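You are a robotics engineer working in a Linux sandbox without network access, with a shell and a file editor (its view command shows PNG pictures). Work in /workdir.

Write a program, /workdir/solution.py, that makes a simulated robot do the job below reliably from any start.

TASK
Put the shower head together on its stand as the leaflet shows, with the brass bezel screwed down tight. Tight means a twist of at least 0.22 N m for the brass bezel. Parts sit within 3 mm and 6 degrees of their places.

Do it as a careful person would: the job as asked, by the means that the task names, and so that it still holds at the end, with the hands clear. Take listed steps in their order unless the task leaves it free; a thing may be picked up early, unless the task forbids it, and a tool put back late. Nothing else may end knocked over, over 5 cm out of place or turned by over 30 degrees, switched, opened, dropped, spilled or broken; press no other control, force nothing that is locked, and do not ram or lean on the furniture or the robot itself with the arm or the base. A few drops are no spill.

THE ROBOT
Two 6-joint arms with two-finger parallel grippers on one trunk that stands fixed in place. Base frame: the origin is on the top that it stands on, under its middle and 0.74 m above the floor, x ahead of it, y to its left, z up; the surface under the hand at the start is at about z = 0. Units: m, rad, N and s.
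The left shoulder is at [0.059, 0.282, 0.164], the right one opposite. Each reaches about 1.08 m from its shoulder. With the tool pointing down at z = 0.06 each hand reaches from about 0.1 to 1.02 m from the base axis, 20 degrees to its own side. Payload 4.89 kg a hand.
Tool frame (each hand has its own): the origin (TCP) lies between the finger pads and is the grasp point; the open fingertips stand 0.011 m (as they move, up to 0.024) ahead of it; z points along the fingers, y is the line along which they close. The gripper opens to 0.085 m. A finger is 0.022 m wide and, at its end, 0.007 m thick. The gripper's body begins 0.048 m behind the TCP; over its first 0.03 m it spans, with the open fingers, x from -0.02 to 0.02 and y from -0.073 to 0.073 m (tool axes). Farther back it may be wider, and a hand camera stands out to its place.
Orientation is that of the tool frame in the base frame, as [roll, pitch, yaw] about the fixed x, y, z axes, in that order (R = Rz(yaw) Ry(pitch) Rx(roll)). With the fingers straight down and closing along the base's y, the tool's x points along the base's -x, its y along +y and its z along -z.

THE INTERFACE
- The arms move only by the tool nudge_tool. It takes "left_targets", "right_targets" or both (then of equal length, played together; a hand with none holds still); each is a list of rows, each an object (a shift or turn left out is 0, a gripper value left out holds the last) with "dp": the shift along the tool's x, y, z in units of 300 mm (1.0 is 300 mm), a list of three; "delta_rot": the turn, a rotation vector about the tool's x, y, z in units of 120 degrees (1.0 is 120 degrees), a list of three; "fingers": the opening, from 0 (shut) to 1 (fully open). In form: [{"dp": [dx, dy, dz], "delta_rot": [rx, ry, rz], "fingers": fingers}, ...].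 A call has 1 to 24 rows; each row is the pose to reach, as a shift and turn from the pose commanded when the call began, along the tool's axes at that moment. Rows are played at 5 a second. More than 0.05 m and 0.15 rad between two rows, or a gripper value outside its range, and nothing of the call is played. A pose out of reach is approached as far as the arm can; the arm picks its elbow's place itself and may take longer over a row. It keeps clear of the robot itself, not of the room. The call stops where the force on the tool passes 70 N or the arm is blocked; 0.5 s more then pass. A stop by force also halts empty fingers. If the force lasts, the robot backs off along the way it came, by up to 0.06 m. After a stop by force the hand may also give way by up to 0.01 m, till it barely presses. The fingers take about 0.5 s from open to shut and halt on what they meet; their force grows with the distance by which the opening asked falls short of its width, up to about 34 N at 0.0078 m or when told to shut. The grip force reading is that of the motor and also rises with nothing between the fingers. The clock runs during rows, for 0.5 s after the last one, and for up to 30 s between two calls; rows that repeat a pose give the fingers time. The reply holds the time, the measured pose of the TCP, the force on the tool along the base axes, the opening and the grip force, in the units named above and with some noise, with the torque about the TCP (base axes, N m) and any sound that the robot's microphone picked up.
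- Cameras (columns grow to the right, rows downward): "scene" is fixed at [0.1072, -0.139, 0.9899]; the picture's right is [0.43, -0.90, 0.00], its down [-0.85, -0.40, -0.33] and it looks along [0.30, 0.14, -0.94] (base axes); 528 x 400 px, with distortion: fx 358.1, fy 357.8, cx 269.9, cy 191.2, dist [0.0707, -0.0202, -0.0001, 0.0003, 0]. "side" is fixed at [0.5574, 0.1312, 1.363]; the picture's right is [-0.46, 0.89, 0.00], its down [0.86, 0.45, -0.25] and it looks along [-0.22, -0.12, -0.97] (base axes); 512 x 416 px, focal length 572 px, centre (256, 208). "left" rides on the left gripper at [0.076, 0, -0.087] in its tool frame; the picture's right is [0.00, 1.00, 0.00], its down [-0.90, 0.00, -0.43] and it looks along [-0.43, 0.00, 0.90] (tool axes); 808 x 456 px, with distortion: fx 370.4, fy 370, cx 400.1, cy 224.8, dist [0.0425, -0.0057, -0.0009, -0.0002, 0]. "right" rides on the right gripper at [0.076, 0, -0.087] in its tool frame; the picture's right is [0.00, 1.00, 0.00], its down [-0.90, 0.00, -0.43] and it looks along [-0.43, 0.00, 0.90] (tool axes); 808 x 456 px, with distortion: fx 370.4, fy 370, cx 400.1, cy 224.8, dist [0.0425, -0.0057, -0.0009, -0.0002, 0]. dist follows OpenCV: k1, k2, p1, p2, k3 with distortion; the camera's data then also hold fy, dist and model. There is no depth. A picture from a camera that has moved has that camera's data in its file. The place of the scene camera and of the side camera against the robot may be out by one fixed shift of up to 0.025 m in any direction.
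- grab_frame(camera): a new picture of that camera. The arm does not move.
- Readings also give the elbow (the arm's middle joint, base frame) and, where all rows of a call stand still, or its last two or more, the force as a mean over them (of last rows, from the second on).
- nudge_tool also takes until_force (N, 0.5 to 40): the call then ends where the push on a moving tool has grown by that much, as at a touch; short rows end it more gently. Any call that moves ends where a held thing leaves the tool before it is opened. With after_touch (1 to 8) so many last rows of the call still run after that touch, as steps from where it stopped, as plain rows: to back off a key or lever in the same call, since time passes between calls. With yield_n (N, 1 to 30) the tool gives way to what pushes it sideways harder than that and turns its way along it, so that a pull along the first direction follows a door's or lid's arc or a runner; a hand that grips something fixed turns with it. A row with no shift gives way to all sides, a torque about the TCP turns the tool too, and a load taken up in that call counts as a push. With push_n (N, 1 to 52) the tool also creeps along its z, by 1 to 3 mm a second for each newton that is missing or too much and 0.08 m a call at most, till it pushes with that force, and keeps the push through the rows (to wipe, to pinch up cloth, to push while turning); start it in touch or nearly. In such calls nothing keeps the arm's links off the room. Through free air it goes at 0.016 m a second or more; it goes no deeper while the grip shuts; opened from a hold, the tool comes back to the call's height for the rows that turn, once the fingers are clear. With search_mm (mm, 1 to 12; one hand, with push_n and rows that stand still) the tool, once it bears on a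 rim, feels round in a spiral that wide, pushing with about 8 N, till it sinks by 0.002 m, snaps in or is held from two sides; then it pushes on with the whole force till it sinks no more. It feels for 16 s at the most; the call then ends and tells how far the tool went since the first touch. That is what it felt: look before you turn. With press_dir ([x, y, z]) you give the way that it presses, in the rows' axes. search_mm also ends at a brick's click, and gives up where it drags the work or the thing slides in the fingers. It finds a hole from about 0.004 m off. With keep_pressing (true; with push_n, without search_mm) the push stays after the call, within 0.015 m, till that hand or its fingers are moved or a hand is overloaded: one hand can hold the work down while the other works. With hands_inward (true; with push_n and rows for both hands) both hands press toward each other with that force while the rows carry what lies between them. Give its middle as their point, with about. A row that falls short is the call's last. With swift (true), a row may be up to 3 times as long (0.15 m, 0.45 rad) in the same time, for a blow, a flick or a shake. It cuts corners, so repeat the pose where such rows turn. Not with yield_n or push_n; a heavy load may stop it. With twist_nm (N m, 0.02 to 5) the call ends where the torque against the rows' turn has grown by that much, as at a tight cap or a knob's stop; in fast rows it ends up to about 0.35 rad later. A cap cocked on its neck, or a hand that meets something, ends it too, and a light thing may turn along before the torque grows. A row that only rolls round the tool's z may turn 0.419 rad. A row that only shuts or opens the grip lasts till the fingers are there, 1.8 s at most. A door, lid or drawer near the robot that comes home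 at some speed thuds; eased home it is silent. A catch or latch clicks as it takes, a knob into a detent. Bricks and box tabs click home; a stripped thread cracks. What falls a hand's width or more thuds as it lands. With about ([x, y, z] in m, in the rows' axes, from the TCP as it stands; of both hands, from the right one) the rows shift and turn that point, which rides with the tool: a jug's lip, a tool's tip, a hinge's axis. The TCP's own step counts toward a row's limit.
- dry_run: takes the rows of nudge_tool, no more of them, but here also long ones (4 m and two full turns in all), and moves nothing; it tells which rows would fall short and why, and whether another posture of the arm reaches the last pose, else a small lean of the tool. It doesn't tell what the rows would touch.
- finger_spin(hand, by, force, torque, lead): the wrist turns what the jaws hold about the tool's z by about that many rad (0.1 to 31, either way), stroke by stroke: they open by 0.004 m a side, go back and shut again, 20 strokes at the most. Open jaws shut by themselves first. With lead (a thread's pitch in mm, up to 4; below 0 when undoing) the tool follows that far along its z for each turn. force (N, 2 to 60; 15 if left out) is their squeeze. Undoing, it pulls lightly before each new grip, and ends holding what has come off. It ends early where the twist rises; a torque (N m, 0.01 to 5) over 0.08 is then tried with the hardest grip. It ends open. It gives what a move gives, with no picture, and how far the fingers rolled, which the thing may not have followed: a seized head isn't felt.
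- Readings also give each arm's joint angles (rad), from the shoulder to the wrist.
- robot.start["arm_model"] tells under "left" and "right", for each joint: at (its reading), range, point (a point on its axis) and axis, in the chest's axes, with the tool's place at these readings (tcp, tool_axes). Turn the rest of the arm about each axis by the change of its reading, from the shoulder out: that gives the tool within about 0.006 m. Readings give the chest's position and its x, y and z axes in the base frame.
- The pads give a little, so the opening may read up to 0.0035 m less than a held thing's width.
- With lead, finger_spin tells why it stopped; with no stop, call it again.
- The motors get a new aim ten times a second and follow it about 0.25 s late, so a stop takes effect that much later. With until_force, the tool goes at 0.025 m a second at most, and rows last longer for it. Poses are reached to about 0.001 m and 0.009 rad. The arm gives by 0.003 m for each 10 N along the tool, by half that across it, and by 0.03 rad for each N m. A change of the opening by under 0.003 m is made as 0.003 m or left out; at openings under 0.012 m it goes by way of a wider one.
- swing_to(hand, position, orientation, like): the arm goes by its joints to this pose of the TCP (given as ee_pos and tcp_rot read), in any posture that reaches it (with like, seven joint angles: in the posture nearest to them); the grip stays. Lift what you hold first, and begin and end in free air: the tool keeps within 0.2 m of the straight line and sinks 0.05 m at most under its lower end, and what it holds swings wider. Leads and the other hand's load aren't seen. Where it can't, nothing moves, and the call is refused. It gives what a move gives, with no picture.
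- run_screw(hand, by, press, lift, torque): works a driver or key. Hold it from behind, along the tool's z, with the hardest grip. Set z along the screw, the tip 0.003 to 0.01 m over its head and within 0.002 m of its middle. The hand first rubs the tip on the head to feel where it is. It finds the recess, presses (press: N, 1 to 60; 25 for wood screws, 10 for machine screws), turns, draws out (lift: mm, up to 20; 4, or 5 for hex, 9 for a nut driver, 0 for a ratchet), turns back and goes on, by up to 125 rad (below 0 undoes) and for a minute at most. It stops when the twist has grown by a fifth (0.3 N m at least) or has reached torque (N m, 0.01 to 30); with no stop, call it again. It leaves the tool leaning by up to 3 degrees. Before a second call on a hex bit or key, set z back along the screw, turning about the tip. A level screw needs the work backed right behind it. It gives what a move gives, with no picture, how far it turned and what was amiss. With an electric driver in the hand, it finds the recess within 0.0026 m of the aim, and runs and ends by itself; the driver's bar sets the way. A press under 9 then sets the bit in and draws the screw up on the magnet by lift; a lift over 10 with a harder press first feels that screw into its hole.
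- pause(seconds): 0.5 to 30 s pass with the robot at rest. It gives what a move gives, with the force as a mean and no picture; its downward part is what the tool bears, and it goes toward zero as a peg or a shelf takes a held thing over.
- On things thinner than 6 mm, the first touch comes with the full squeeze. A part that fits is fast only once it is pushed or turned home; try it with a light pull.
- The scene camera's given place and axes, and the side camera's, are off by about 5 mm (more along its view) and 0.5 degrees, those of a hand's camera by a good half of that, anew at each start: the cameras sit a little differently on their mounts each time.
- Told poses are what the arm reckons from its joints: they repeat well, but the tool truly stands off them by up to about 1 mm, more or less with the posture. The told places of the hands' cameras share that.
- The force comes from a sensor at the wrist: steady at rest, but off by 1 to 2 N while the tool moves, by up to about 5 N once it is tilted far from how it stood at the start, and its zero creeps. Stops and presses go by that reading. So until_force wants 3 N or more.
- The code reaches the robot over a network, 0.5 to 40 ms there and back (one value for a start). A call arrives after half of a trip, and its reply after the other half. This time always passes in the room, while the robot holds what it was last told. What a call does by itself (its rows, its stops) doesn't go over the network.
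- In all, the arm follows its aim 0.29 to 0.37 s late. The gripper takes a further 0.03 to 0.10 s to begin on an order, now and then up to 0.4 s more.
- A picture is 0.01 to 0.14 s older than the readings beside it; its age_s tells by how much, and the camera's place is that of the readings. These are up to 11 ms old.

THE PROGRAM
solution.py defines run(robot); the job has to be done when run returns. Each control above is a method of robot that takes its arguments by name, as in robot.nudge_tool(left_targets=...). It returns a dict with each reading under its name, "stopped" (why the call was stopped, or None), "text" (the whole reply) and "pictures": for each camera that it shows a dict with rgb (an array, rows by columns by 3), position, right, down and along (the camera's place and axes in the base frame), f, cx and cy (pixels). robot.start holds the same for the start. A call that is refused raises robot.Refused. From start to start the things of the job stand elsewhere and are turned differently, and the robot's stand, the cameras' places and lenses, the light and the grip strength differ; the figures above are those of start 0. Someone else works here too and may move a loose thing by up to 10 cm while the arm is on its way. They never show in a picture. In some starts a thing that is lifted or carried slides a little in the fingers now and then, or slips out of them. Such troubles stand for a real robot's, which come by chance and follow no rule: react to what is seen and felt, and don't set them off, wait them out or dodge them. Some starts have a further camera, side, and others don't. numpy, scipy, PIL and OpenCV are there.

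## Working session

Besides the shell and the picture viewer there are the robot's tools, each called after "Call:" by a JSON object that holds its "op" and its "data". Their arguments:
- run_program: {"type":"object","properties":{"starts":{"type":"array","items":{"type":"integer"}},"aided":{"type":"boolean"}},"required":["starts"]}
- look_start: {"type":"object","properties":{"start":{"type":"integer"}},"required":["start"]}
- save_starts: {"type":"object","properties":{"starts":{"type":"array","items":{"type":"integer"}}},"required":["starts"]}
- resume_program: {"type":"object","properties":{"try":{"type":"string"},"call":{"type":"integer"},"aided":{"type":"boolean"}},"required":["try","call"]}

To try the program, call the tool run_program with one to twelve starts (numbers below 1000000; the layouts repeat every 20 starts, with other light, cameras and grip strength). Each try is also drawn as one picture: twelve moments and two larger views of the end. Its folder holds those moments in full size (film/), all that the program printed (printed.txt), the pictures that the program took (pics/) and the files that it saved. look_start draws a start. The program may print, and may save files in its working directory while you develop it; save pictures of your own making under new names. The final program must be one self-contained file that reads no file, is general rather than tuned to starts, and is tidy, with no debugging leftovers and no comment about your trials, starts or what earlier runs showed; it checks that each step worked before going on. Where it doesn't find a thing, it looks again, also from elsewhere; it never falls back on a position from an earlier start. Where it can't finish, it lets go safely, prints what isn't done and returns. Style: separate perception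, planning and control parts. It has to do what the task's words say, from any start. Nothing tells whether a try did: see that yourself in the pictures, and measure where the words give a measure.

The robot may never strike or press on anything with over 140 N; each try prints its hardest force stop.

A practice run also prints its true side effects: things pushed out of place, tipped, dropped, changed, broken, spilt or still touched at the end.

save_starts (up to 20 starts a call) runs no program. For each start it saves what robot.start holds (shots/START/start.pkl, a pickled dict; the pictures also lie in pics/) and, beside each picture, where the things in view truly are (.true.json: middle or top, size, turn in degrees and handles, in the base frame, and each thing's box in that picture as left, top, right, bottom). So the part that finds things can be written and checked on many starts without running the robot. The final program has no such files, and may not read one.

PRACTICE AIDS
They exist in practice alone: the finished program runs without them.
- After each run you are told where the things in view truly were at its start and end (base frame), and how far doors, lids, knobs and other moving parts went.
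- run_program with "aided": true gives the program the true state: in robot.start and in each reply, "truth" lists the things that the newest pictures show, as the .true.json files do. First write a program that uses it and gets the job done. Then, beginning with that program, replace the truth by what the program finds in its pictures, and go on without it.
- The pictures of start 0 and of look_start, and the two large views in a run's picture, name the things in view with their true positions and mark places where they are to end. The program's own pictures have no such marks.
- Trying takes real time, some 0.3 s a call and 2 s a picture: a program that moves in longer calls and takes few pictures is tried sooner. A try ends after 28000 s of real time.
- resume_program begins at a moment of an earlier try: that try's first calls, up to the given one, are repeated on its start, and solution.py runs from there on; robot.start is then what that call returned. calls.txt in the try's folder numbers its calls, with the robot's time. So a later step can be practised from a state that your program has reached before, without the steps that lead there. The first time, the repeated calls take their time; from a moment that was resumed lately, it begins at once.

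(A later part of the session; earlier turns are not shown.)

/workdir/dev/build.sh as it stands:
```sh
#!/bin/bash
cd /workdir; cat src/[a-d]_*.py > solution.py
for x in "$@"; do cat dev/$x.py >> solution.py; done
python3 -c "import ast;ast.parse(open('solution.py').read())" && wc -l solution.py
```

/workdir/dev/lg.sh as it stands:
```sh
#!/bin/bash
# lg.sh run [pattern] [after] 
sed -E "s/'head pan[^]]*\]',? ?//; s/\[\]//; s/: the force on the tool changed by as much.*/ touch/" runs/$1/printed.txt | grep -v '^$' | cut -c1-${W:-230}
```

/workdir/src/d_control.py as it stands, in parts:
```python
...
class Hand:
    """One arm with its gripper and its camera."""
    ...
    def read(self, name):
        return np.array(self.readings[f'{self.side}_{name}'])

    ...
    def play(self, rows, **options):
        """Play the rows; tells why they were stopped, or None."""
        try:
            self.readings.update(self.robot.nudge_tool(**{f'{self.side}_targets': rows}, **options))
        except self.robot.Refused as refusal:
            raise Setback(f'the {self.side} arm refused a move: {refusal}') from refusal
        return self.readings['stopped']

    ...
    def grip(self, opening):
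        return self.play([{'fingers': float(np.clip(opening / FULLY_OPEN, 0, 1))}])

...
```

View /workdir/runs/032_start160/film.png

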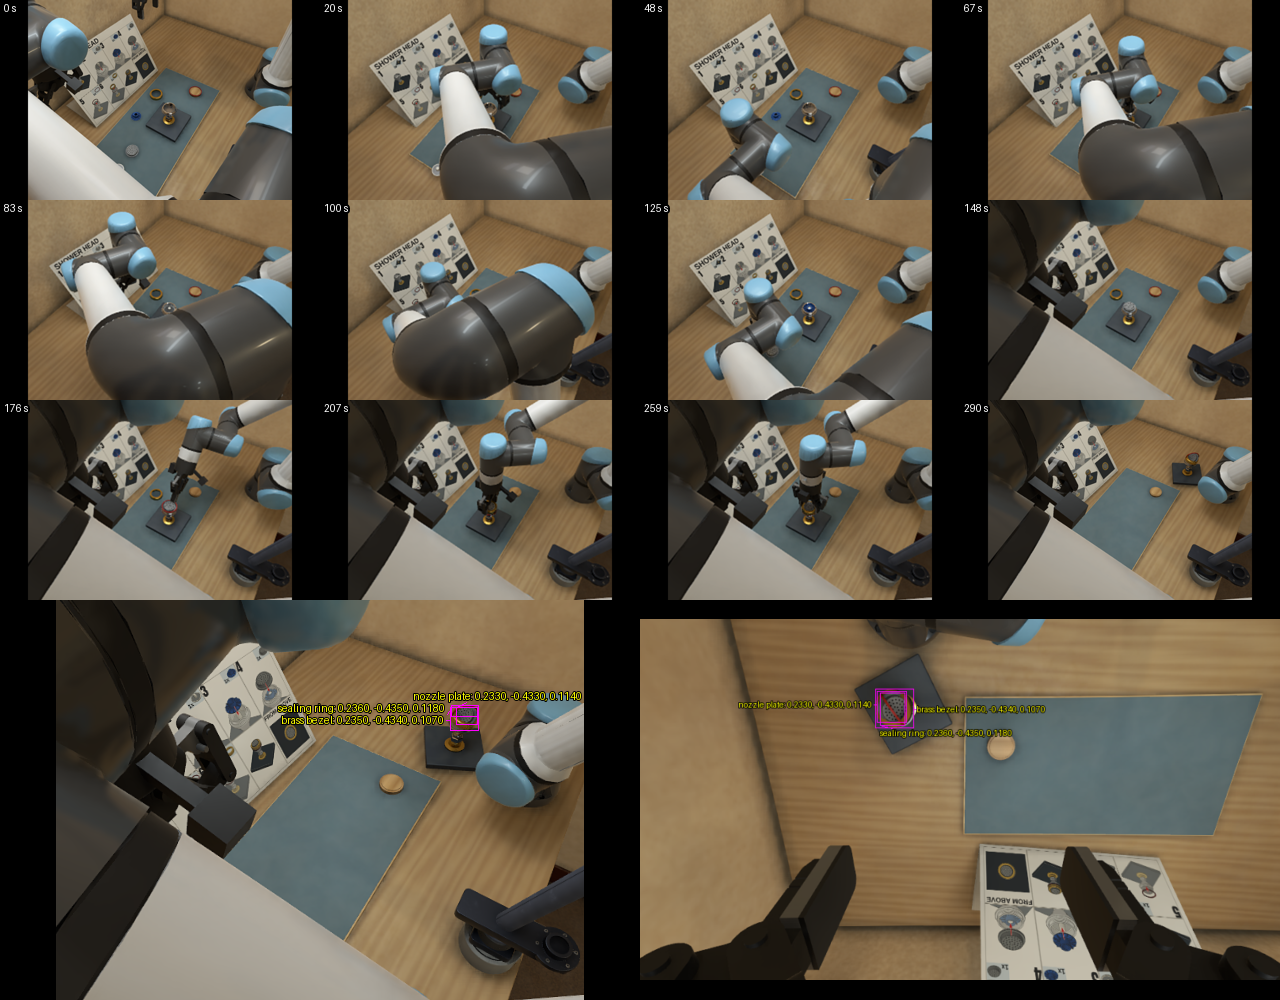

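```bash
cd /workdir && tail -32 runs/032_start160/calls.txt | tr '\n' ';'; echo; grep "2377" runs/032_start160/printed.txt | head -1 | cut -c1-900; for s in 164 166 167 169 170 171; do echo == $s; dev/lg.sh 032_start$s | grep -A60 "n=24 {'twist_nm': 0.22}.*stopped\|n=24 {'twist_nm': 0.22}.*Tz=-" | grep -E "roll<screw|steady|grip<screw|DBG" | sed -E 's/<screw_down<put_on//; s/\[.stopped.*/stop/' | cut -c1-130; done
```

```text
192 260.1 s nudge_tool;193 260.9 s nudge_tool;194 261.8 s nudge_tool;195 262.7 s nudge_tool;196 263.6 s nudge_tool;197 264.4 s nudge_tool;198 265.3 s nudge_tool;199 266.2 s nudge_tool;200 267.1 s nudge_tool;201 267.9 s nudge_tool;202 268.8 s nudge_tool;203 269.7 s nudge_tool;204 270.5 s nudge_tool;205 271.4 s nudge_tool;206 272.3 s nudge_tool;207 273.1 s nudge_tool;208 274.0 s nudge_tool;209 274.9 s nudge_tool;210 275.8 s nudge_tool;211 276.6 s nudge_tool;212 277.5 s nudge_tool;213 278.4 s nudge_tool;214 279.3 s nudge_tool;215 280.1 s nudge_tool;216 281.0 s nudge_tool;217 281.9 s nudge_tool;218 282.8 s nudge_tool;219 284.2 s nudge_tool;220 285.1 s nudge_tool;221 287.0 s nudge_tool;222 287.0 s grab_frame;223 290.1 s nudge_tool;
    282.8 r grip<screw_down<put_on n=1  p=[404.9  86.4 354. ] yaw=78 F=[-1.8  0.6  0. ] Tz=-0.12 w=86.4 ['the right forearm leant on something, up to 197 N', 'heard: thud', 'stops so far: 1, the hardest at 2377 N', 'stopped in row 1 (right hand): the force on the tool passed its limit at 2377 N (the readings are from after t']
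== 164
    238.6 r roll n=24 {'twist_nm': 0.22} p=[335.5  14.  130.6] yaw=100 F=[-0.7  0.1  0.3] Tz=-0.26 w=59.7 stop
    239.5 r roll n=1  p=[335.5  14.  130.6] yaw=100 F=[1.5 0.7 0.4] Tz=0.14 w=59.7 
    240.3 r roll n=1  p=[335.5  14.  130.6] yaw=99 F=[1.  1.  0.4] Tz=0.36 w=59.7 
    241.2 r roll n=1  p=[335.5  14.1 130.6] yaw=99 F=[0.1 0.2 0.4] Tz=0.40 w=59.7 
    242.1 r steady_twist n=1  p=[335.5  14.1 130.5] yaw=98 F=[-1.3 -0.3  2.7] Tz=0.37 w=59.7 
    242.9 r steady_twist n=1  p=[335.5  14.1 130.5] yaw=98 F=[-1.1  0.   1.5] Tz=0.28 w=59.7 
    243.8 r steady_twist n=1  p=[335.5  14.  130.5] yaw=98 F=[-0.9 -0.2  1.1] Tz=0.22 w=59.7 
    244.7 r roll n=1  p=[335.5  14.1 130.4] yaw=98 F=[0.1 0.  0.3] Tz=0.38 w=59.7 
    245.5 r steady_twist n=1  p=[335.5  14.1 130.4] yaw=98 F=[-0.5  0.3  0.4] Tz=0.30 w=59.7 
    246.4 r steady_twist n=1  p=[335.5  14.1 130.4] yaw=97 F=[0.3 0.5 0.5] Tz=0.16 w=59.7 
    247.3 r steady_twist n=1  p=[335.5  14.  130.3] yaw=97 F=[-0.6 -0.4  1.8] Tz=0.13 w=59.7 
    248.1 r roll n=1  p=[335.5  14.1 130.3] yaw=97 F=[0.2 0.5 0.6] Tz=0.36 w=59.7 
    249.0 r roll n=1  p=[335.4  14.1 130.3] yaw=96 F=[0.1 0.  0.4] Tz=0.33 w=59.7 
    249.9 r roll n=1  p=[335.4  14.1 130.3] yaw=95 F=[-0.3 -0.2  0.5] Tz=0.29 w=59.7 
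    250.7 r roll n=1  p=[335.4  14.1 130.3] yaw=93 F=[-0.4  0.2  0.3] Tz=0.28 w=59.7 
    251.6 r roll n=1  p=[335.4  14.1 130.3] yaw=93 F=[-0.6  0.3 -0.2] Tz=0.27 w=59.3 
    252.5 r roll n=1  p=[335.4  14.1 130.3] yaw=91 F=[-0.2 -0.1  0. ] Tz=0.24 w=59.3 
    253.3 r roll n=1  p=[335.3  14.1 130.3] yaw=90 F=[-0.8 -0.2 -0.1] Tz=0.15 w=59.3 
    254.2 r roll n=1  p=[335.3  14.1 130.4] yaw=89 F=[-0.9 -0.1  0.1] Tz=0.14 w=59.3 
    255.1 r roll n=1  p=[335.3  14.1 130.4] yaw=88 F=[-0.6  0.   0.4] Tz=0.13 w=58.9 
    256.1 r roll n=1  p=[335.3  14.1 130.4] yaw=87 F=[-0.3  0.2  0.3] Tz=0.15 w=58.9 
    257.0 r roll n=1  p=[335.3  14.1 130.4] yaw=86 F=[-0.2  0.   0.3] Tz=0.18 w=58.5 
    257.9 r roll n=1  p=[335.3  14.1 130.4] yaw=86 F=[0.1 0.3 0.3] Tz=0.45 w=58.5 
    258.7 r steady_twist n=1  p=[335.3  14.1 130.4] yaw=85 F=[1.6 1.3 0.3] Tz=0.21 w=58.5 
    259.6 r steady_twist n=1  p=[335.3  14.1 130.4] yaw=85 F=[0.6 1.4 0.4] Tz=0.12 w=58.5 
    260.5 r steady_twist n=1  p=[335.3  14.1 130.3] yaw=85 F=[-1.4 -0.3  2.3] Tz=0.37 w=58.5 
    261.3 r roll n=1  p=[335.3  14.1 130.3] yaw=85 F=[-0.3  0.4  0.5] Tz=0.44 w=58.5 
    262.2 r steady_twist n=1  p=[335.3  14.1 130.3] yaw=85 F=[0.9 1.3 0.4] Tz=0.17 w=58.5 
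    263.1 r steady_twist n=1  p=[335.3  14.1 130.2] yaw=84 F=[0.5 1.1 0.2] Tz=0.23 w=58.5 
    263.9 r steady_twist n=1  p=[335.3  14.1 130.2] yaw=84 F=[-1.5  0.1  0.7] Tz=0.46 w=58.5 
    264.8 r roll n=1  p=[335.3  14.1 130.2] yaw=84 F=[1.4 0.3 0.4] Tz=0.37 w=58.5 
    266.5 r steady_twist n=1  p=[335.3  14.2 130.4] yaw=83 F=[0.4 1.3 0.3] Tz=0.32 w=58.5 
    267.4 r steady_twist n=1  p=[335.3  14.2 130.5] yaw=83 F=[-1.1  0.3  0.4] Tz=0.45 w=58.5 
    268.3 r steady_twist n=1  p=[335.3  14.2 130.6] yaw=83 F=[-0.8  0.6  0.6] Tz=0.46 w=58.5 
DBG bezel: 3.05 turns, 0.46 N m
    270.2 r grip n=1  p=[335.2  14.2 130.5] yaw=83 F=[-0.4  0.2  0.3] Tz=0.01 w=69.8 
DBG   seen brass bezel 0.8950253307875927 [ -0.0501  -0.2935 106.7882] [-0.9792  0.092 ]
== 166
    254.1 r roll n=24 {'twist_nm': 0.22} p=[334.8  16.  130.5] yaw=82 F=[ 0.2 -0.6  1. ] Tz=-0.19 w=58.4 stop
    254.9 r roll n=1  p=[334.8  16.  130.5] yaw=82 F=[ 1.3  0.2 -0.2] Tz=0.14 w=58.4 
    255.8 r roll n=1  p=[334.9  16.1 130.4] yaw=82 F=[ 0.5  0.6 -0.1] Tz=0.45 w=58.9 
    256.7 r steady_twist n=1  p=[334.9  16.1 130.4] yaw=81 F=[ 0.4  0.2 -0.2] Tz=0.43 w=58.9 
    257.6 r steady_twist n=1  p=[334.9  16.1 130.4] yaw=81 F=[ 0.5  0.2 -0.3] Tz=0.41 w=58.9 
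    258.5 r steady_twist n=1  p=[334.9  16.1 130.4] yaw=81 F=[ 0.4  0.5 -0.4] Tz=0.31 w=58.9 
DBG bezel: 3.06 turns, 0.31 N m
    259.6 r grip n=1  p=[334.9  16.1 130.3] yaw=81 F=[ 0.1  0.1 -0.4] Tz=0.00 w=70.4 
DBG   seen brass bezel 0.8994206145936222 [  0.0111  -0.1014 106.6714] [-1.1252  0.2407]
== 167
    250.5 r roll n=24 {'twist_nm': 0.22} p=[334.1  15.3 130.5] yaw=92 F=[-1.3 -0.4  3.3] Tz=0.05 w=58.5 stop
    251.4 r roll n=1  p=[334.1  15.3 130.5] yaw=92 F=[0.9 0.9 0.1] Tz=0.12 w=58.5 
    252.2 r roll n=1  p=[334.1  15.3 130.5] yaw=91 F=[-1.2 -0.7  1.7] Tz=0.39 w=58.5 
    253.1 r steady_twist n=1  p=[334.1  15.3 130.5] yaw=91 F=[1.  0.4 0. ] Tz=0.13 w=58.5 
    253.9 r steady_twist n=1  p=[334.1  15.3 130.4] yaw=91 F=[-1.8 -0.7  2. ] Tz=0.36 w=58.5 
    254.8 r steady_twist n=1  p=[334.1  15.3 130.4] yaw=91 F=[1.3 0.9 0.1] Tz=-0.01 w=58.5 
    255.7 r roll n=1  p=[334.1  15.3 130.4] yaw=90 F=[0.9 0.8 0.2] Tz=0.39 w=58.5 
    256.5 r steady_twist n=1  p=[334.1  15.3 130.3] yaw=90 F=[0.  1.1 0.1] Tz=0.27 w=58.5 
    257.4 r steady_twist n=1  p=[334.2  15.3 130.3] yaw=90 F=[-1.6 -1.   2.3] Tz=0.35 w=58.5 
    258.2 r steady_twist n=1  p=[334.1  15.3 130.3] yaw=90 F=[0.5 0.8 0.2] Tz=0.16 w=58.5 
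    259.1 r roll n=1  p=[334.1  15.4 130.3] yaw=89 F=[-0.1  0.3  0. ] Tz=0.43 w=58.5 
    259.9 r steady_twist n=1  p=[334.2  15.4 130.2] yaw=89 F=[ 0.5  0.1 -0.1] Tz=0.24 w=58.9 
    260.8 r steady_twist n=1  p=[334.2  15.4 130.2] yaw=89 F=[0.8 0.7 0.1] Tz=0.17 w=58.9 
    261.6 r steady_twist n=1  p=[334.2  15.3 130.2] yaw=89 F=[0.8 0.8 0.1] Tz=0.15 w=58.9 
    262.5 r roll n=1  p=[334.2  15.4 130.1] yaw=89 F=[ 0.8  0.  -0.1] Tz=0.47 w=58.9 
    263.3 r steady_twist n=1  p=[334.2  15.4 130.1] yaw=88 F=[0.3 0.4 0.1] Tz=0.29 w=58.9 
    264.2 r steady_twist n=1  p=[334.2  15.4 130. ] yaw=88 F=[ 0.9  0.2 -0.2] Tz=0.23 w=58.9 
    265.0 r steady_twist n=1  p=[334.2  15.4 130. ] yaw=88 F=[ 0.2  0.4 -0.1] Tz=0.29 w=58.9 
    266.8 r roll n=1  p=[334.2  15.3 130. ] yaw=88 F=[-0.5 -0.2  0. ] Tz=0.44 w=58.9 
    267.6 r steady_twist n=1  p=[334.2  15.4 130.1] yaw=87 F=[ 0.2 -0.1  0.2] Tz=0.28 w=58.9 
    268.5 r steady_twist n=1  p=[334.2  15.4 130.1] yaw=87 F=[-0.8 -0.2  0.2] Tz=0.47 w=58.9 
    269.3 r steady_twist n=1  p=[334.2  15.4 130.2] yaw=87 F=[-0.8 -0.4  0. ] Tz=0.34 w=58.9 
    270.2 r roll n=1  p=[334.2  15.4 130.3] yaw=87 F=[ 0.3 -0.5  0. ] Tz=0.53 w=58.9 
    271.0 r steady_twist n=1  p=[334.2  15.4 130.3] yaw=86 F=[-0.6 -0.9  0.2] Tz=0.53 w=58.9 
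    271.9 r steady_twist n=1  p=[334.2  15.5 130.3] yaw=86 F=[0.8 0.3 0.2] Tz=0.33 w=58.9 
    272.8 r steady_twist n=1  p=[334.2  15.5 130.4] yaw=86 F=[1.  0.4 0.4] Tz=0.22 w=58.9 
    273.6 r roll n=1  p=[334.2  15.5 130.5] yaw=86 F=[ 0.1 -0.4  0.3] Tz=0.56 w=59.3 
    274.5 r steady_twist n=1  p=[334.2  15.5 130.5] yaw=86 F=[0.4 0.  0.1] Tz=0.44 w=59.3 
    275.3 r steady_twist n=1  p=[334.2  15.5 130.5] yaw=85 F=[1.  0.  0.3] Tz=0.26 w=59.3 
    276.2 r steady_twist n=1  p=[334.2  15.6 130.6] yaw=85 F=[ 0.7  0.9 -0.1] Tz=0.28 w=59.3 
    277.0 r roll n=1  p=[334.2  15.5 130.7] yaw=85 F=[ 0.3 -0.7  0.5] Tz=0.55 w=59.3 
    277.9 r steady_twist n=1  p=[334.2  15.5 130.7] yaw=85 F=[ 0.4 -0.6  0.4] Tz=0.45 w=59.3 
    278.7 r steady_twist n=1  p=[334.2  15.6 130.8] yaw=84 F=[1.2 0.3 0.4] Tz=0.32 w=59.3 
    279.6 r steady_twist n=1  p=[334.2  15.6 130.8] yaw=84 F=[-0.8 -1.1  0.3] Tz=0.39 w=59.3 
DBG bezel: 3.02 turns, 0.39 N m
    281.5 r grip n=1  p=[334.2  15.6 130.7] yaw=83 F=[-0.3  0.1  0.1] Tz=-0.02 w=69.9 
DBG   seen brass bezel 0.8823327903950486 [ -0.1666  -0.2948 106.9607] [-0.8681  0.1245]
== 169
    315.0 r roll n=24 {'twist_nm': 0.22} p=[335.4 -83.2 130.2] yaw=79 F=[-0.7 -0.2  0.1] Tz=-0.01 w=58.4 stop
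    315.8 r roll n=1  p=[335.4 -83.2 130.2] yaw=78 F=[-0.5 -0.4  0.1] Tz=0.27 w=58.4 
    316.7 r roll n=1  p=[335.4 -83.2 130.1] yaw=77 F=[ 1.6  0.4 -0.3] Tz=0.30 w=58.4 
    317.6 r roll n=1  p=[335.4 -83.1 130.1] yaw=77 F=[-0.8 -0.5 -0.1] Tz=0.43 w=58.4 
    318.4 r steady_twist n=1  p=[335.4 -83.1 130.1] yaw=76 F=[-0.1 -1.3  1.3] Tz=0.24 w=58.4 
    319.3 r steady_twist n=1  p=[335.4 -83.1 130. ] yaw=76 F=[-0.8 -0.1  0.2] Tz=0.44 w=58.4 
    320.2 r steady_twist n=1  p=[335.4 -83.1 130. ] yaw=76 F=[1.3 0.5 0.2] Tz=0.07 w=58.4 
    321.1 r roll n=1  p=[335.5 -83.1 130. ] yaw=75 F=[ 0.9 -0.9  0.4] Tz=0.44 w=58.4 
    321.9 r steady_twist n=1  p=[335.5 -83.1 130. ] yaw=75 F=[-1.1 -0.3  0.8] Tz=0.57 w=58.4 
    322.8 r steady_twist n=1  p=[335.5 -83.  130. ] yaw=75 F=[ 0.1 -0.2  0.5] Tz=0.29 w=58.4 
    323.7 r steady_twist n=1  p=[335.5 -83.  130. ] yaw=75 F=[0.4 0.1 0.3] Tz=0.26 w=58.4 
    324.6 r roll n=1  p=[335.5 -83.  129.9] yaw=75 F=[ 0.3 -0.9  0.6] Tz=0.44 w=58.9 
    325.4 r steady_twist n=1  p=[335.5 -83.  129.9] yaw=75 F=[ 0.2 -0.7  0.6] Tz=0.45 w=58.9 
    326.3 r steady_twist n=1  p=[335.5 -83.  129.9] yaw=74 F=[-0.6 -0.6  0.4] Tz=0.47 w=58.9 
    327.2 r steady_twist n=1  p=[335.5 -83.  129.9] yaw=74 F=[ 0.  -1.   0.7] Tz=0.35 w=58.9 
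DBG bezel: 3.02 turns, 0.35 N m
    328.2 r grip n=1  p=[335.5 -83.  129.8] yaw=74 F=[ 0.1 -0.2  0.1] Tz=0.00 w=70.4 
DBG   seen brass bezel 0.8697050941039128 [ -0.3252  -0.2361 106.6215] [-0.7435 -0.1996]
== 170
    238.6 r roll n=24 {'twist_nm': 0.22} p=[284.8  65.4 130.6] yaw=102 F=[-0.9 -0.2  1.4] Tz=0.02 w=59.7 stop
    239.4 r roll n=1  p=[284.8  65.3 130.5] yaw=102 F=[0.6 0.9 0.5] Tz=0.13 w=59.7 
    240.3 r roll n=1  p=[284.8  65.4 130.5] yaw=101 F=[-0.8 -0.6  1.7] Tz=0.36 w=59.7 
    241.1 r roll n=1  p=[284.7  65.4 130.5] yaw=100 F=[0.2 0.2 0.7] Tz=0.37 w=59.7 
    241.9 r steady_twist n=1  p=[284.7  65.4 130.5] yaw=100 F=[0.3 0.8 0.8] Tz=0.26 w=59.7 
    242.8 r steady_twist n=1  p=[284.8  65.4 130.4] yaw=100 F=[1.6 1.5 0.7] Tz=0.09 w=59.7 
    243.6 r steady_twist n=1  p=[284.8  65.4 130.4] yaw=100 F=[1.2 1.  0.5] Tz=0.04 w=59.7 
    244.4 r roll n=1  p=[284.7  65.5 130.4] yaw=99 F=[0.6 0.3 0.9] Tz=0.34 w=59.7 
    245.3 r roll n=1  p=[284.7  65.5 130.4] yaw=98 F=[0.2 0.2 0.3] Tz=0.32 w=59.7 
    246.1 r roll n=1  p=[284.7  65.5 130.4] yaw=97 F=[0.7 0.3 0.6] Tz=0.31 w=59.7 
    246.9 r roll n=1  p=[284.7  65.6 130.4] yaw=96 F=[0.7 0.6 0.4] Tz=0.29 w=59.7 
    247.8 r roll n=1  p=[284.7  65.6 130.4] yaw=95 F=[0.9 0.4 0.7] Tz=0.28 w=59.7 
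    248.6 r roll n=1  p=[284.7  65.6 130.4] yaw=94 F=[0.3 0.1 0.5] Tz=0.24 w=59.1 
    249.5 r roll n=1  p=[284.7  65.7 130.4] yaw=93 F=[-0.1  0.5  0.4] Tz=0.23 w=59.1 
    250.4 r roll n=1  p=[284.7  65.7 130.4] yaw=91 F=[0.2 0.  0.2] Tz=0.19 w=59.1 
    251.2 r roll n=1  p=[284.7  65.7 130.4] yaw=91 F=[0.1 0.  0.1] Tz=0.17 w=59.1 
    252.1 r roll n=1  p=[284.7  65.7 130.5] yaw=90 F=[0.2 0.2 0.4] Tz=0.15 w=58.9 
    252.9 r roll n=1  p=[284.7  65.8 130.5] yaw=89 F=[0.5 0.4 0.6] Tz=0.14 w=58.9 
    253.8 r roll n=1  p=[284.7  65.8 130.5] yaw=88 F=[0.2 0.4 0.7] Tz=0.13 w=58.3 
    254.6 r roll n=1  p=[284.8  65.9 130.5] yaw=87 F=[ 0.4 -0.2  1.8] Tz=0.34 w=58.3 
    255.4 r roll n=1  p=[284.8  65.7 130.5] yaw=86 F=[2.8 2.6 0.2] Tz=0.42 w=58.3 
    256.3 r steady_twist n=1  p=[284.8  65.7 130.5] yaw=86 F=[3.4 2.8 0.4] Tz=0.22 w=58.3 
    257.1 r steady_twist n=1  p=[284.8  65.7 130.5] yaw=86 F=[-0.1  0.5  0.5] Tz=0.31 w=58.3 
    257.9 r steady_twist n=1  p=[284.8  65.7 130.5] yaw=86 F=[ 0.  -0.7  1.9] Tz=0.11 w=58.3 
    258.8 r roll n=1  p=[284.8  65.7 130.4] yaw=85 F=[-0.1 -0.3  0.6] Tz=0.52 w=58.3 
    259.6 r steady_twist n=1  p=[284.9  65.8 130.4] yaw=85 F=[ 1.2 -0.1  1. ] Tz=0.13 w=58.3 
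    260.4 r steady_twist n=1  p=[284.9  65.7 130.4] yaw=85 F=[0.1 0.7 0.4] Tz=0.44 w=58.3 
    261.3 r steady_twist n=1  p=[284.8  65.7 130.4] yaw=85 F=[1.5 0.4 0.4] Tz=0.07 w=58.3 
    262.1 r roll n=1  p=[284.8  65.8 130.4] yaw=84 F=[0.9 0.3 0.4] Tz=0.42 w=58.3 
    262.9 r steady_twist n=1  p=[284.9  65.8 130.4] yaw=84 F=[1.  0.  0.4] Tz=0.25 w=58.3 
    263.8 r steady_twist n=1  p=[284.9  65.8 130.3] yaw=84 F=[1.4 0.2 0.6] Tz=0.20 w=58.9 
    264.6 r steady_twist n=1  p=[284.9  65.8 130.3] yaw=84 F=[1.2 0.3 0.3] Tz=0.15 w=58.9 
    265.5 r roll n=1  p=[284.9  65.9 130.3] yaw=83 F=[1.  0.1 0.7] Tz=0.56 w=58.9 
    266.3 r steady_twist n=1  p=[284.9  65.8 130.2] yaw=83 F=[ 0.8 -0.2  1. ] Tz=0.42 w=58.9 
    267.1 r steady_twist n=1  p=[284.9  65.8 130.2] yaw=83 F=[ 1.  -0.4  0.5] Tz=0.18 w=58.9 
    268.0 r steady_twist n=1  p=[284.9  65.8 130.2] yaw=83 F=[ 1.2 -0.5  0.7] Tz=0.09 w=58.9 
    268.8 r roll n=1  p=[284.9  65.8 130.2] yaw=82 F=[0.3 0.  0.4] Tz=0.55 w=58.9 
    269.6 r steady_twist n=1  p=[284.9  65.8 130.2] yaw=82 F=[ 0.9 -0.2  0.8] Tz=0.36 w=58.9 
    270.5 r steady_twist n=1  p=[284.9  65.8 130.1] yaw=82 F=[1.1 0.2 0.6] Tz=0.30 w=58.9 
    271.3 r steady_twist n=1  p=[284.9  65.8 130.1] yaw=82 F=[0.6 0.1 0.4] Tz=0.32 w=58.9 
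    272.2 r roll n=1  p=[284.9  65.9 130.1] yaw=81 F=[1.  0.3 0.4] Tz=0.56 w=58.9 
    273.0 r steady_twist n=1  p=[284.9  65.8 130.1] yaw=81 F=[0.3 0.3 0.6] Tz=0.43 w=59.1 
    273.8 r steady_twist n=1  p=[284.9  65.8 130. ] yaw=81 F=[0.3 0.  0.4] Tz=0.43 w=59.1 
    274.7 r steady_twist n=1  p=[284.9  65.8 130. ] yaw=81 F=[ 0.8 -0.2  0.8] Tz=0.15 w=59.1 
DBG bezel: 3.06 turns, 0.15 N m
    275.7 r grip n=1  p=[284.8  65.9 131. ] yaw=80 F=[-0.1  0.1  0.6] Tz=-0.01 w=70.7 
DBG   seen brass bezel 0.8808649058791352 [ -0.6266  -0.4129 106.8067] [-0.9518  0.206 ]
== 171
    257.7 r roll n=24 {'twist_nm': 0.22} p=[235.4 -86.  130.8] yaw=90 F=[0.8 1.1 0. ] Tz=-0.24 w=59.5 stop
    258.6 r roll n=1  p=[235.4 -86.  130.8] yaw=90 F=[1.7 0.5 0.1] Tz=0.10 w=59.5 
    259.4 r roll n=1  p=[235.4 -85.9 130.7] yaw=89 F=[0.2 0.1 0.1] Tz=0.37 w=59.5 
    260.3 r steady_twist n=1  p=[235.4 -85.9 130.7] yaw=89 F=[-0.5 -0.6  2.1] Tz=0.30 w=59.5 
    261.1 r steady_twist n=1  p=[235.4 -86.  130.7] yaw=88 F=[-1.  -1.   2.1] Tz=0.27 w=59.5 
    262.0 r steady_twist n=1  p=[235.6 -86.  130.5] yaw=88 F=[-1.  -0.3  0.4] Tz=0.22 w=59.5 
    262.8 r roll n=1  p=[235.5 -86.  130.5] yaw=88 F=[ 0.6 -0.2 -0.5] Tz=0.35 w=59.5 
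    263.7 r roll n=1  p=[235.5 -86.  130.5] yaw=87 F=[0.3 0.1 0.3] Tz=0.32 w=59.5 
    264.6 r roll n=1  p=[235.5 -85.9 130.5] yaw=86 F=[0.4 0.1 0.2] Tz=0.30 w=59.2 
    265.4 r roll n=1  p=[235.5 -85.9 130.5] yaw=85 F=[ 0.7 -0.3 -0.5] Tz=0.28 w=59.2 
    266.3 r roll n=1  p=[235.4 -85.9 130.5] yaw=83 F=[ 0.5 -0.2 -0.2] Tz=0.19 w=59.2 
    267.1 r roll n=1  p=[235.4 -86.  130.5] yaw=82 F=[ 0.5 -0.2  0.2] Tz=0.18 w=59.2 
    268.0 r roll n=1  p=[235.4 -86.  130.6] yaw=82 F=[ 0.5 -0.4 -0.2] Tz=0.18 w=58.8 
    268.8 r roll n=1  p=[235.4 -86.  130.6] yaw=80 F=[ 0.4  0.  -0.3] Tz=0.17 w=58.8 
    269.7 r roll n=1  p=[235.4 -86.  130.6] yaw=80 F=[ 0.6 -0.5 -0.4] Tz=0.15 w=58.4 
    270.5 r roll n=1  p=[235.4 -85.8 130.6] yaw=79 F=[ 0.1 -0.2  0.6] Tz=0.39 w=58.4 
    271.4 r steady_twist n=1  p=[235.4 -85.8 130.6] yaw=79 F=[ 0.5  1.1 -0.6] Tz=0.29 w=58.4 
    272.3 r steady_twist n=1  p=[235.4 -85.8 130.6] yaw=78 F=[ 0.3 -0.3  1.3] Tz=0.14 w=58.4 
    273.1 r steady_twist n=1  p=[235.4 -85.8 130.5] yaw=78 F=[1.1 0.4 0.1] Tz=-0.15 w=58.4 
    274.0 r roll n=1  p=[235.3 -85.8 130.5] yaw=78 F=[ 0.6 -0.6  0.8] Tz=0.34 w=58.4 
    274.8 r roll n=1  p=[235.3 -85.7 130.5] yaw=77 F=[ 1.1 -0.3  0.1] Tz=0.24 w=58.4 
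    275.7 r roll n=1  p=[235.3 -85.7 130.4] yaw=76 F=[ 1.4 -0.1  0.3] Tz=0.42 w=58.4 
    276.5 r steady_twist n=1  p=[235.4 -85.7 130.4] yaw=76 F=[ 0.7  0.9 -0.5] Tz=0.59 w=58.4 
    277.4 r steady_twist n=1  p=[235.3 -85.7 130.4] yaw=76 F=[ 0.   0.8 -0.4] Tz=0.50 w=58.4 
    278.2 r steady_twist n=1  p=[235.3 -85.7 130.4] yaw=76 F=[0.1 0.1 0. ] Tz=0.28 w=58.4 
DBG bezel: 3.05 turns, 0.28 N m
    279.3 r grip n=1  p=[235.3 -85.7 130.4] yaw=75 F=[ 0.3  0.6 -0.5] Tz=-0.01 w=69.9 
DBG   seen brass bezel 0.8575086673899784 [  0.1844  -0.371  106.4155] [-0.8276 -0.0739]
```

```bash
cd /workdir && cat > dev/x3.py <<'E'


def show(robot, H, tag):
    r = robot.grab_frame(camera=H.side); cv2.imwrite('p_%s.png' % tag, r['pictures'][H.side]['rgb'][..., ::-1])
    print(tag, [(t['name'][:6], t['centre'], t['foot_top_z'], t['tilt'], t['yaw']) for t in r['truth'] if 'leaflet' not in t['name'] and 'board' not in t['name']], H.read('wrist_torque'), H.read('gripper_force'))

def run(robot):
    H = Hand(robot, 'right')
    show(robot, H, 'a')
    H.grip(0.07)
    print(H.readings['text'][-900:])
    show(robot, H, 'b')
E
dev/build.sh shim x3
```

```text
1020 solution.py
```

Call:
{"op": "resume_program", "data": {"try": "032_start160", "call": 217, "aided": true}}

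```text
start 160: the program ran to its end; ended at 283 s after 3 calls; force stops 1, the hardest at 2377 N; side effects: none; picture: runs/033_start160/film.png
truly, at the start (base frame, m): filter screen middle [0.386, 0.235, 0.019], turned 125.0 degrees; swirl insert middle [0.469, 0.013, 0.018], turned -111.0 degrees; nozzle plate middle [0.386, 0.151, 0.018], turned 136.0 degrees; sealing ring middle [0.315, -0.24, 0.021], turned -90.0 degrees; brass bezel middle [0.459, -0.13, 0.018], turned -89.0 degrees; shower head leaflet middle [0.657, -0.076, 0.133], turned -95.0 degrees; shower head shell middle [0.335, -0.035, 0.062], turned -90.0 degrees; shower head board middle [0.37, -0.035, 0.011], turned -90.0 degrees
truly, at the end (base frame, m): filter screen middle [0.272, -0.296, 0.12], turned 162.0 degrees; swirl insert middle [0.271, -0.297, 0.124], turned 162.0 degrees; nozzle plate middle [0.276, -0.298, 0.141], turned 65.0 degrees; sealing ring middle [0.275, -0.291, 0.143], turned -173.0 degrees; brass bezel middle [0.274, -0.297, 0.136], turned -171.0 degrees; shower head board middle [0.368, -0.036, 0.011], turned -90.0 degrees; shower head leaflet middle [0.657, -0.076, 0.133], turned -95.0 degrees
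a [('filter', [0.334, -0.035, 0.105], [0.096, 0.113], 0, 126.0), ('swirl ', [0.335, -0.035, 0.108], [0.1, 0.116], 0, -110.0), ('nozzle', [0.335, -0.035, 0.118], [0.111, 0.126], 0, 135.0), ('sealin', [0.335, -0.036, 0.104], [0.102, 0.106], 0, -87.0), ('brass ', [0.335, -0.035, 0.113], [0.106, 0.121], 0, -94.0), ('shower', [0.335, -0.035, 0.062], [0.01, 0.114], 0, -90.0)] [0.12 0.01 0.35] 17.4
    282.8 r grip<run n=1  p=[405.1  86.4 354.1] yaw=78 F=[-1.8  0.6  0. ] Tz=-0.12 w=86.4 ['the right forearm leant on something, up to 197 N', 'heard: thud', 'stops so far: 1, the hardest at 2377 N', 'stopped in row 1 (right hand): the force on the tool passed its limit at 2377 N (the readings are from after t']
t_joint angles: [-0.197, -0.489, 0.0, 1.429, 0.836, 1.59, -0.194]
left_elbow: [-0.1348, 0.3741, 0.5389]
right_ee_pos: [0.4051, 0.0864, 0.3541]
right_tcp_rot: [-2.871, 0.6, -1.7]
right_wrist_force: [-1.8, 0.6, 0.0]
right_mean force: [2.27, 9.72, 6.79]
right_wrist_torque: [0.07, -0.22, -0.12]
right_opening: 0.0864
right_gripper_force: 0.7
right_joint angles: [0.677, -0.031, 0.0, 1.864, 2.461, 1.386, -0.62]
right_elbow: [0.0451, -0.4231, 0.589]
right joints allow a turn about the tool's z of: [3.665, -2.443]
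the right forearm leant on something, up to 197 N
chest position: [-0.0002, 0.0001, 0.164]
chest axes: [[1.0, 0.0001, 0.0002], [-0.0001, 1.0, 0.0001], [-0.0002, -0.0001, 1.0]]
heard: thud
stops so far: 1, the hardest at 2377 N
stopped in row 1 (right hand): the force on the tool passed its limit at 2377 N (the readings are from after the stop); the commanded pose is now the measured one
b [('filter', [0.271, -0.29, 0.121], [0.107, 0.135], 12, 159.0), ('swirl ', [0.271, -0.291, 0.125], [0.111, 0.139], 13, 159.0), ('nozzle', [0.275, -0.292, 0.142], [0.116, 0.168], 34, 61.0), ('sealin', [0.275, -0.284, 0.144], [0.116, 0.172], 50, -176.0), ('brass ', [0.274, -0.291, 0.137], [0.124, 0.149], 9, -174.0)] [ 0.07 -0.22 -0.12] 0.7
```

```bash
cd /workdir; cat > dev/show.py <<'E'


def show(robot, H, tag):
    r = robot.grab_frame(camera=H.side); cv2.imwrite('p_%s.png' % tag, r['pictures'][H.side]['rgb'][..., ::-1])
    print(tag, [(t['name'][:4], t['centre'], t['tilt'], t['yaw']) for t in r['truth'] if t['name'][:4] in ('bras', 'seal', 'nozz') or 'shell' in t['name']], H.read('wrist_torque'), H.read('gripper_force'))
E
cat > dev/x3.py <<'E'

def run(robot):
    H = Hand(robot, 'right')
    for k in range(4):
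        H.play([{}]); print(H.read('wrist_torque'))
    show(robot, H, 'a')
    H.grip(0.07)
    show(robot, H, 'b')
E
dev/build.sh shim show x3
```

```text
1021 solution.py
```

Call:
{"op": "resume_program", "data": {"try": "032_start160", "call": 217, "aided": true}}

```text
start 160: the program ran to its end; ended at 287 s after 7 calls; force stops 0; side effects: none; picture: runs/034_start160/film.png
truly, at the start (base frame, m): filter screen middle [0.386, 0.235, 0.019], turned 125.0 degrees; swirl insert middle [0.469, 0.013, 0.018], turned -111.0 degrees; nozzle plate middle [0.386, 0.151, 0.018], turned 136.0 degrees; sealing ring middle [0.315, -0.24, 0.021], turned -90.0 degrees; brass bezel middle [0.459, -0.13, 0.018], turned -89.0 degrees; shower head leaflet middle [0.657, -0.076, 0.133], turned -95.0 degrees; shower head shell middle [0.335, -0.035, 0.062], turned -90.0 degrees; shower head board middle [0.37, -0.035, 0.011], turned -90.0 degrees
truly, at the end (base frame, m): nozzle plate middle [0.335, -0.035, 0.118], turned 135.0 degrees; sealing ring middle [0.335, -0.036, 0.104], turned -87.0 degrees; brass bezel middle [0.335, -0.035, 0.113], turned -94.0 degrees; shower head shell middle [0.335, -0.035, 0.062], turned -90.0 degrees; shower head board middle [0.37, -0.035, 0.011], turned -90.0 degrees; shower head leaflet middle [0.657, -0.076, 0.133], turned -95.0 degrees
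    282.7 r run n=1  p=[334.6 -33.8 129.5] yaw=74 F=[3.2 0.8 0.6] Tz=0.14 w=58.8 
[0.13 0.09 0.14]
    283.6 r run n=1  p=[334.7 -33.7 129.5] yaw=74 F=[-0.3 -0.1  0.6] Tz=0.31 w=58.8 
[-0.05 -0.22  0.31]
    284.5 r run n=1  p=[334.7 -33.7 129.5] yaw=74 F=[-0.3 -0.1  0.8] Tz=0.31 w=58.8 
[-0.02 -0.14  0.31]
    285.4 r run n=1  p=[334.7 -33.7 129.5] yaw=74 F=[-0.1 -0.6  0.9] Tz=0.26 w=58.8 
[0.09 0.06 0.26]
a [('nozz', [0.335, -0.035, 0.118], 0, 135.0), ('seal', [0.335, -0.036, 0.104], 0, -87.0), ('bras', [0.335, -0.035, 0.113], 0, -94.0), ('show', [0.335, -0.035, 0.062], 0, -90.0)] [0.09 0.06 0.26] 17.8
    286.5 r grip<run n=1  p=[334.7 -33.7 129.5] yaw=73 F=[ 0.  -0.5  0.3] Tz=-0.01 w=70.3 
b [('nozz', [0.335, -0.035, 0.118], 0, 135.0), ('seal', [0.335, -0.036, 0.104], 0, -87.0), ('bras', [0.335, -0.035, 0.113], 0, -94.0), ('show', [0.335, -0.035, 0.062], 0, -90.0)] [ 0.04 -0.01 -0.01] 0.2
```

```bash
cd /workdir; cat > dev/x3.py <<'E'

def run(robot):
    H = Hand(robot, 'right')
    _time.sleep(0.13)
    H.grip(0.07)
    show(robot, H, 'b')
E
dev/build.sh shim show x3
```

```text
1019 solution.py
```

Call:
{"op": "resume_program", "data": {"try": "032_start160", "call": 217, "aided": true}}

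```text
start 160: the program ran to its end; ended at 283 s after 2 calls; force stops 0; side effects: none; picture: runs/035_start160/film.png
truly, at the start (base frame, m): filter screen middle [0.386, 0.235, 0.019], turned 125.0 degrees; swirl insert middle [0.469, 0.013, 0.018], turned -111.0 degrees; nozzle plate middle [0.386, 0.151, 0.018], turned 136.0 degrees; sealing ring middle [0.315, -0.24, 0.021], turned -90.0 degrees; brass bezel middle [0.459, -0.13, 0.018], turned -89.0 degrees; shower head leaflet middle [0.657, -0.076, 0.133], turned -95.0 degrees; shower head shell middle [0.335, -0.035, 0.062], turned -90.0 degrees; shower head board middle [0.37, -0.035, 0.011], turned -90.0 degrees
truly, at the end (base frame, m): nozzle plate middle [0.335, -0.035, 0.118], turned 135.0 degrees; sealing ring middle [0.335, -0.036, 0.104], turned -87.0 degrees; brass bezel middle [0.335, -0.035, 0.113], turned -94.0 degrees; shower head shell middle [0.335, -0.035, 0.062], turned -90.0 degrees; shower head board middle [0.37, -0.035, 0.011], turned -90.0 degrees; shower head leaflet middle [0.657, -0.076, 0.133], turned -95.0 degrees
    283.1 r grip<run n=1  p=[334.4 -33.8 129.3] yaw=73 F=[ 0.  -0.2  0.4] Tz=0.01 w=70.3 
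b [('nozz', [0.335, -0.035, 0.118], 0, 135.0), ('seal', [0.335, -0.036, 0.104], 0, -87.0), ('bras', [0.335, -0.035, 0.113], 0, -94.0), ('show', [0.335, -0.035, 0.062], 0, -90.0)] [ 0.03 -0.02  0.01] 0.2
```

```bash
cd /workdir; cat > dev/x3.py <<'E'

def run(robot):
    H = Hand(robot, 'right')
    H.grip(0.0605)
    show(robot, H, 'a')
    H.grip(0.07)
    show(robot, H, 'b')
E
dev/build.sh shim show x3
```

```text
1020 solution.py
```

Call:
{"op": "resume_program", "data": {"try": "032_start160", "call": 217, "aided": true}}

```text
start 160: the program ran to its end; ended at 285 s after 4 calls; force stops 0; side effects: none; picture: runs/036_start160/film.png
truly, at the start (base frame, m): filter screen middle [0.386, 0.235, 0.019], turned 125.0 degrees; swirl insert middle [0.469, 0.013, 0.018], turned -111.0 degrees; nozzle plate middle [0.386, 0.151, 0.018], turned 136.0 degrees; sealing ring middle [0.315, -0.24, 0.021], turned -90.0 degrees; brass bezel middle [0.459, -0.13, 0.018], turned -89.0 degrees; shower head leaflet middle [0.657, -0.076, 0.133], turned -95.0 degrees; shower head shell middle [0.335, -0.035, 0.062], turned -90.0 degrees; shower head board middle [0.37, -0.035, 0.011], turned -90.0 degrees
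truly, at the end (base frame, m): nozzle plate middle [0.335, -0.035, 0.118], turned 135.0 degrees; sealing ring middle [0.335, -0.036, 0.104], turned -87.0 degrees; brass bezel middle [0.335, -0.035, 0.113], turned -94.0 degrees; shower head shell middle [0.335, -0.035, 0.062], turned -90.0 degrees; shower head board middle [0.37, -0.035, 0.011], turned -90.0 degrees; shower head leaflet middle [0.657, -0.076, 0.133], turned -95.0 degrees
    283.4 r grip<run n=1  p=[334.4 -33.8 129.2] yaw=73 F=[-0.1  0.   0.3] Tz=0.00 w=60.4 
a [('nozz', [0.335, -0.035, 0.118], 0, 135.0), ('seal', [0.335, -0.036, 0.104], 0, -87.0), ('bras', [0.335, -0.035, 0.113], 0, -94.0), ('show', [0.335, -0.035, 0.062], 0, -90.0)] [ 0.   -0.01  0.  ] 0.2
    284.5 r grip<run n=1  p=[334.2 -34.1 130.3] yaw=73 F=[-0.3 -0.3  0.2] Tz=-0.01 w=70.3 
b [('nozz', [0.335, -0.035, 0.118], 0, 135.0), ('seal', [0.335, -0.036, 0.104], 0, -87.0), ('bras', [0.335, -0.035, 0.113], 0, -94.0), ('show', [0.335, -0.035, 0.062], 0, -90.0)] [ 0.03 -0.04 -0.01] 0.1
```

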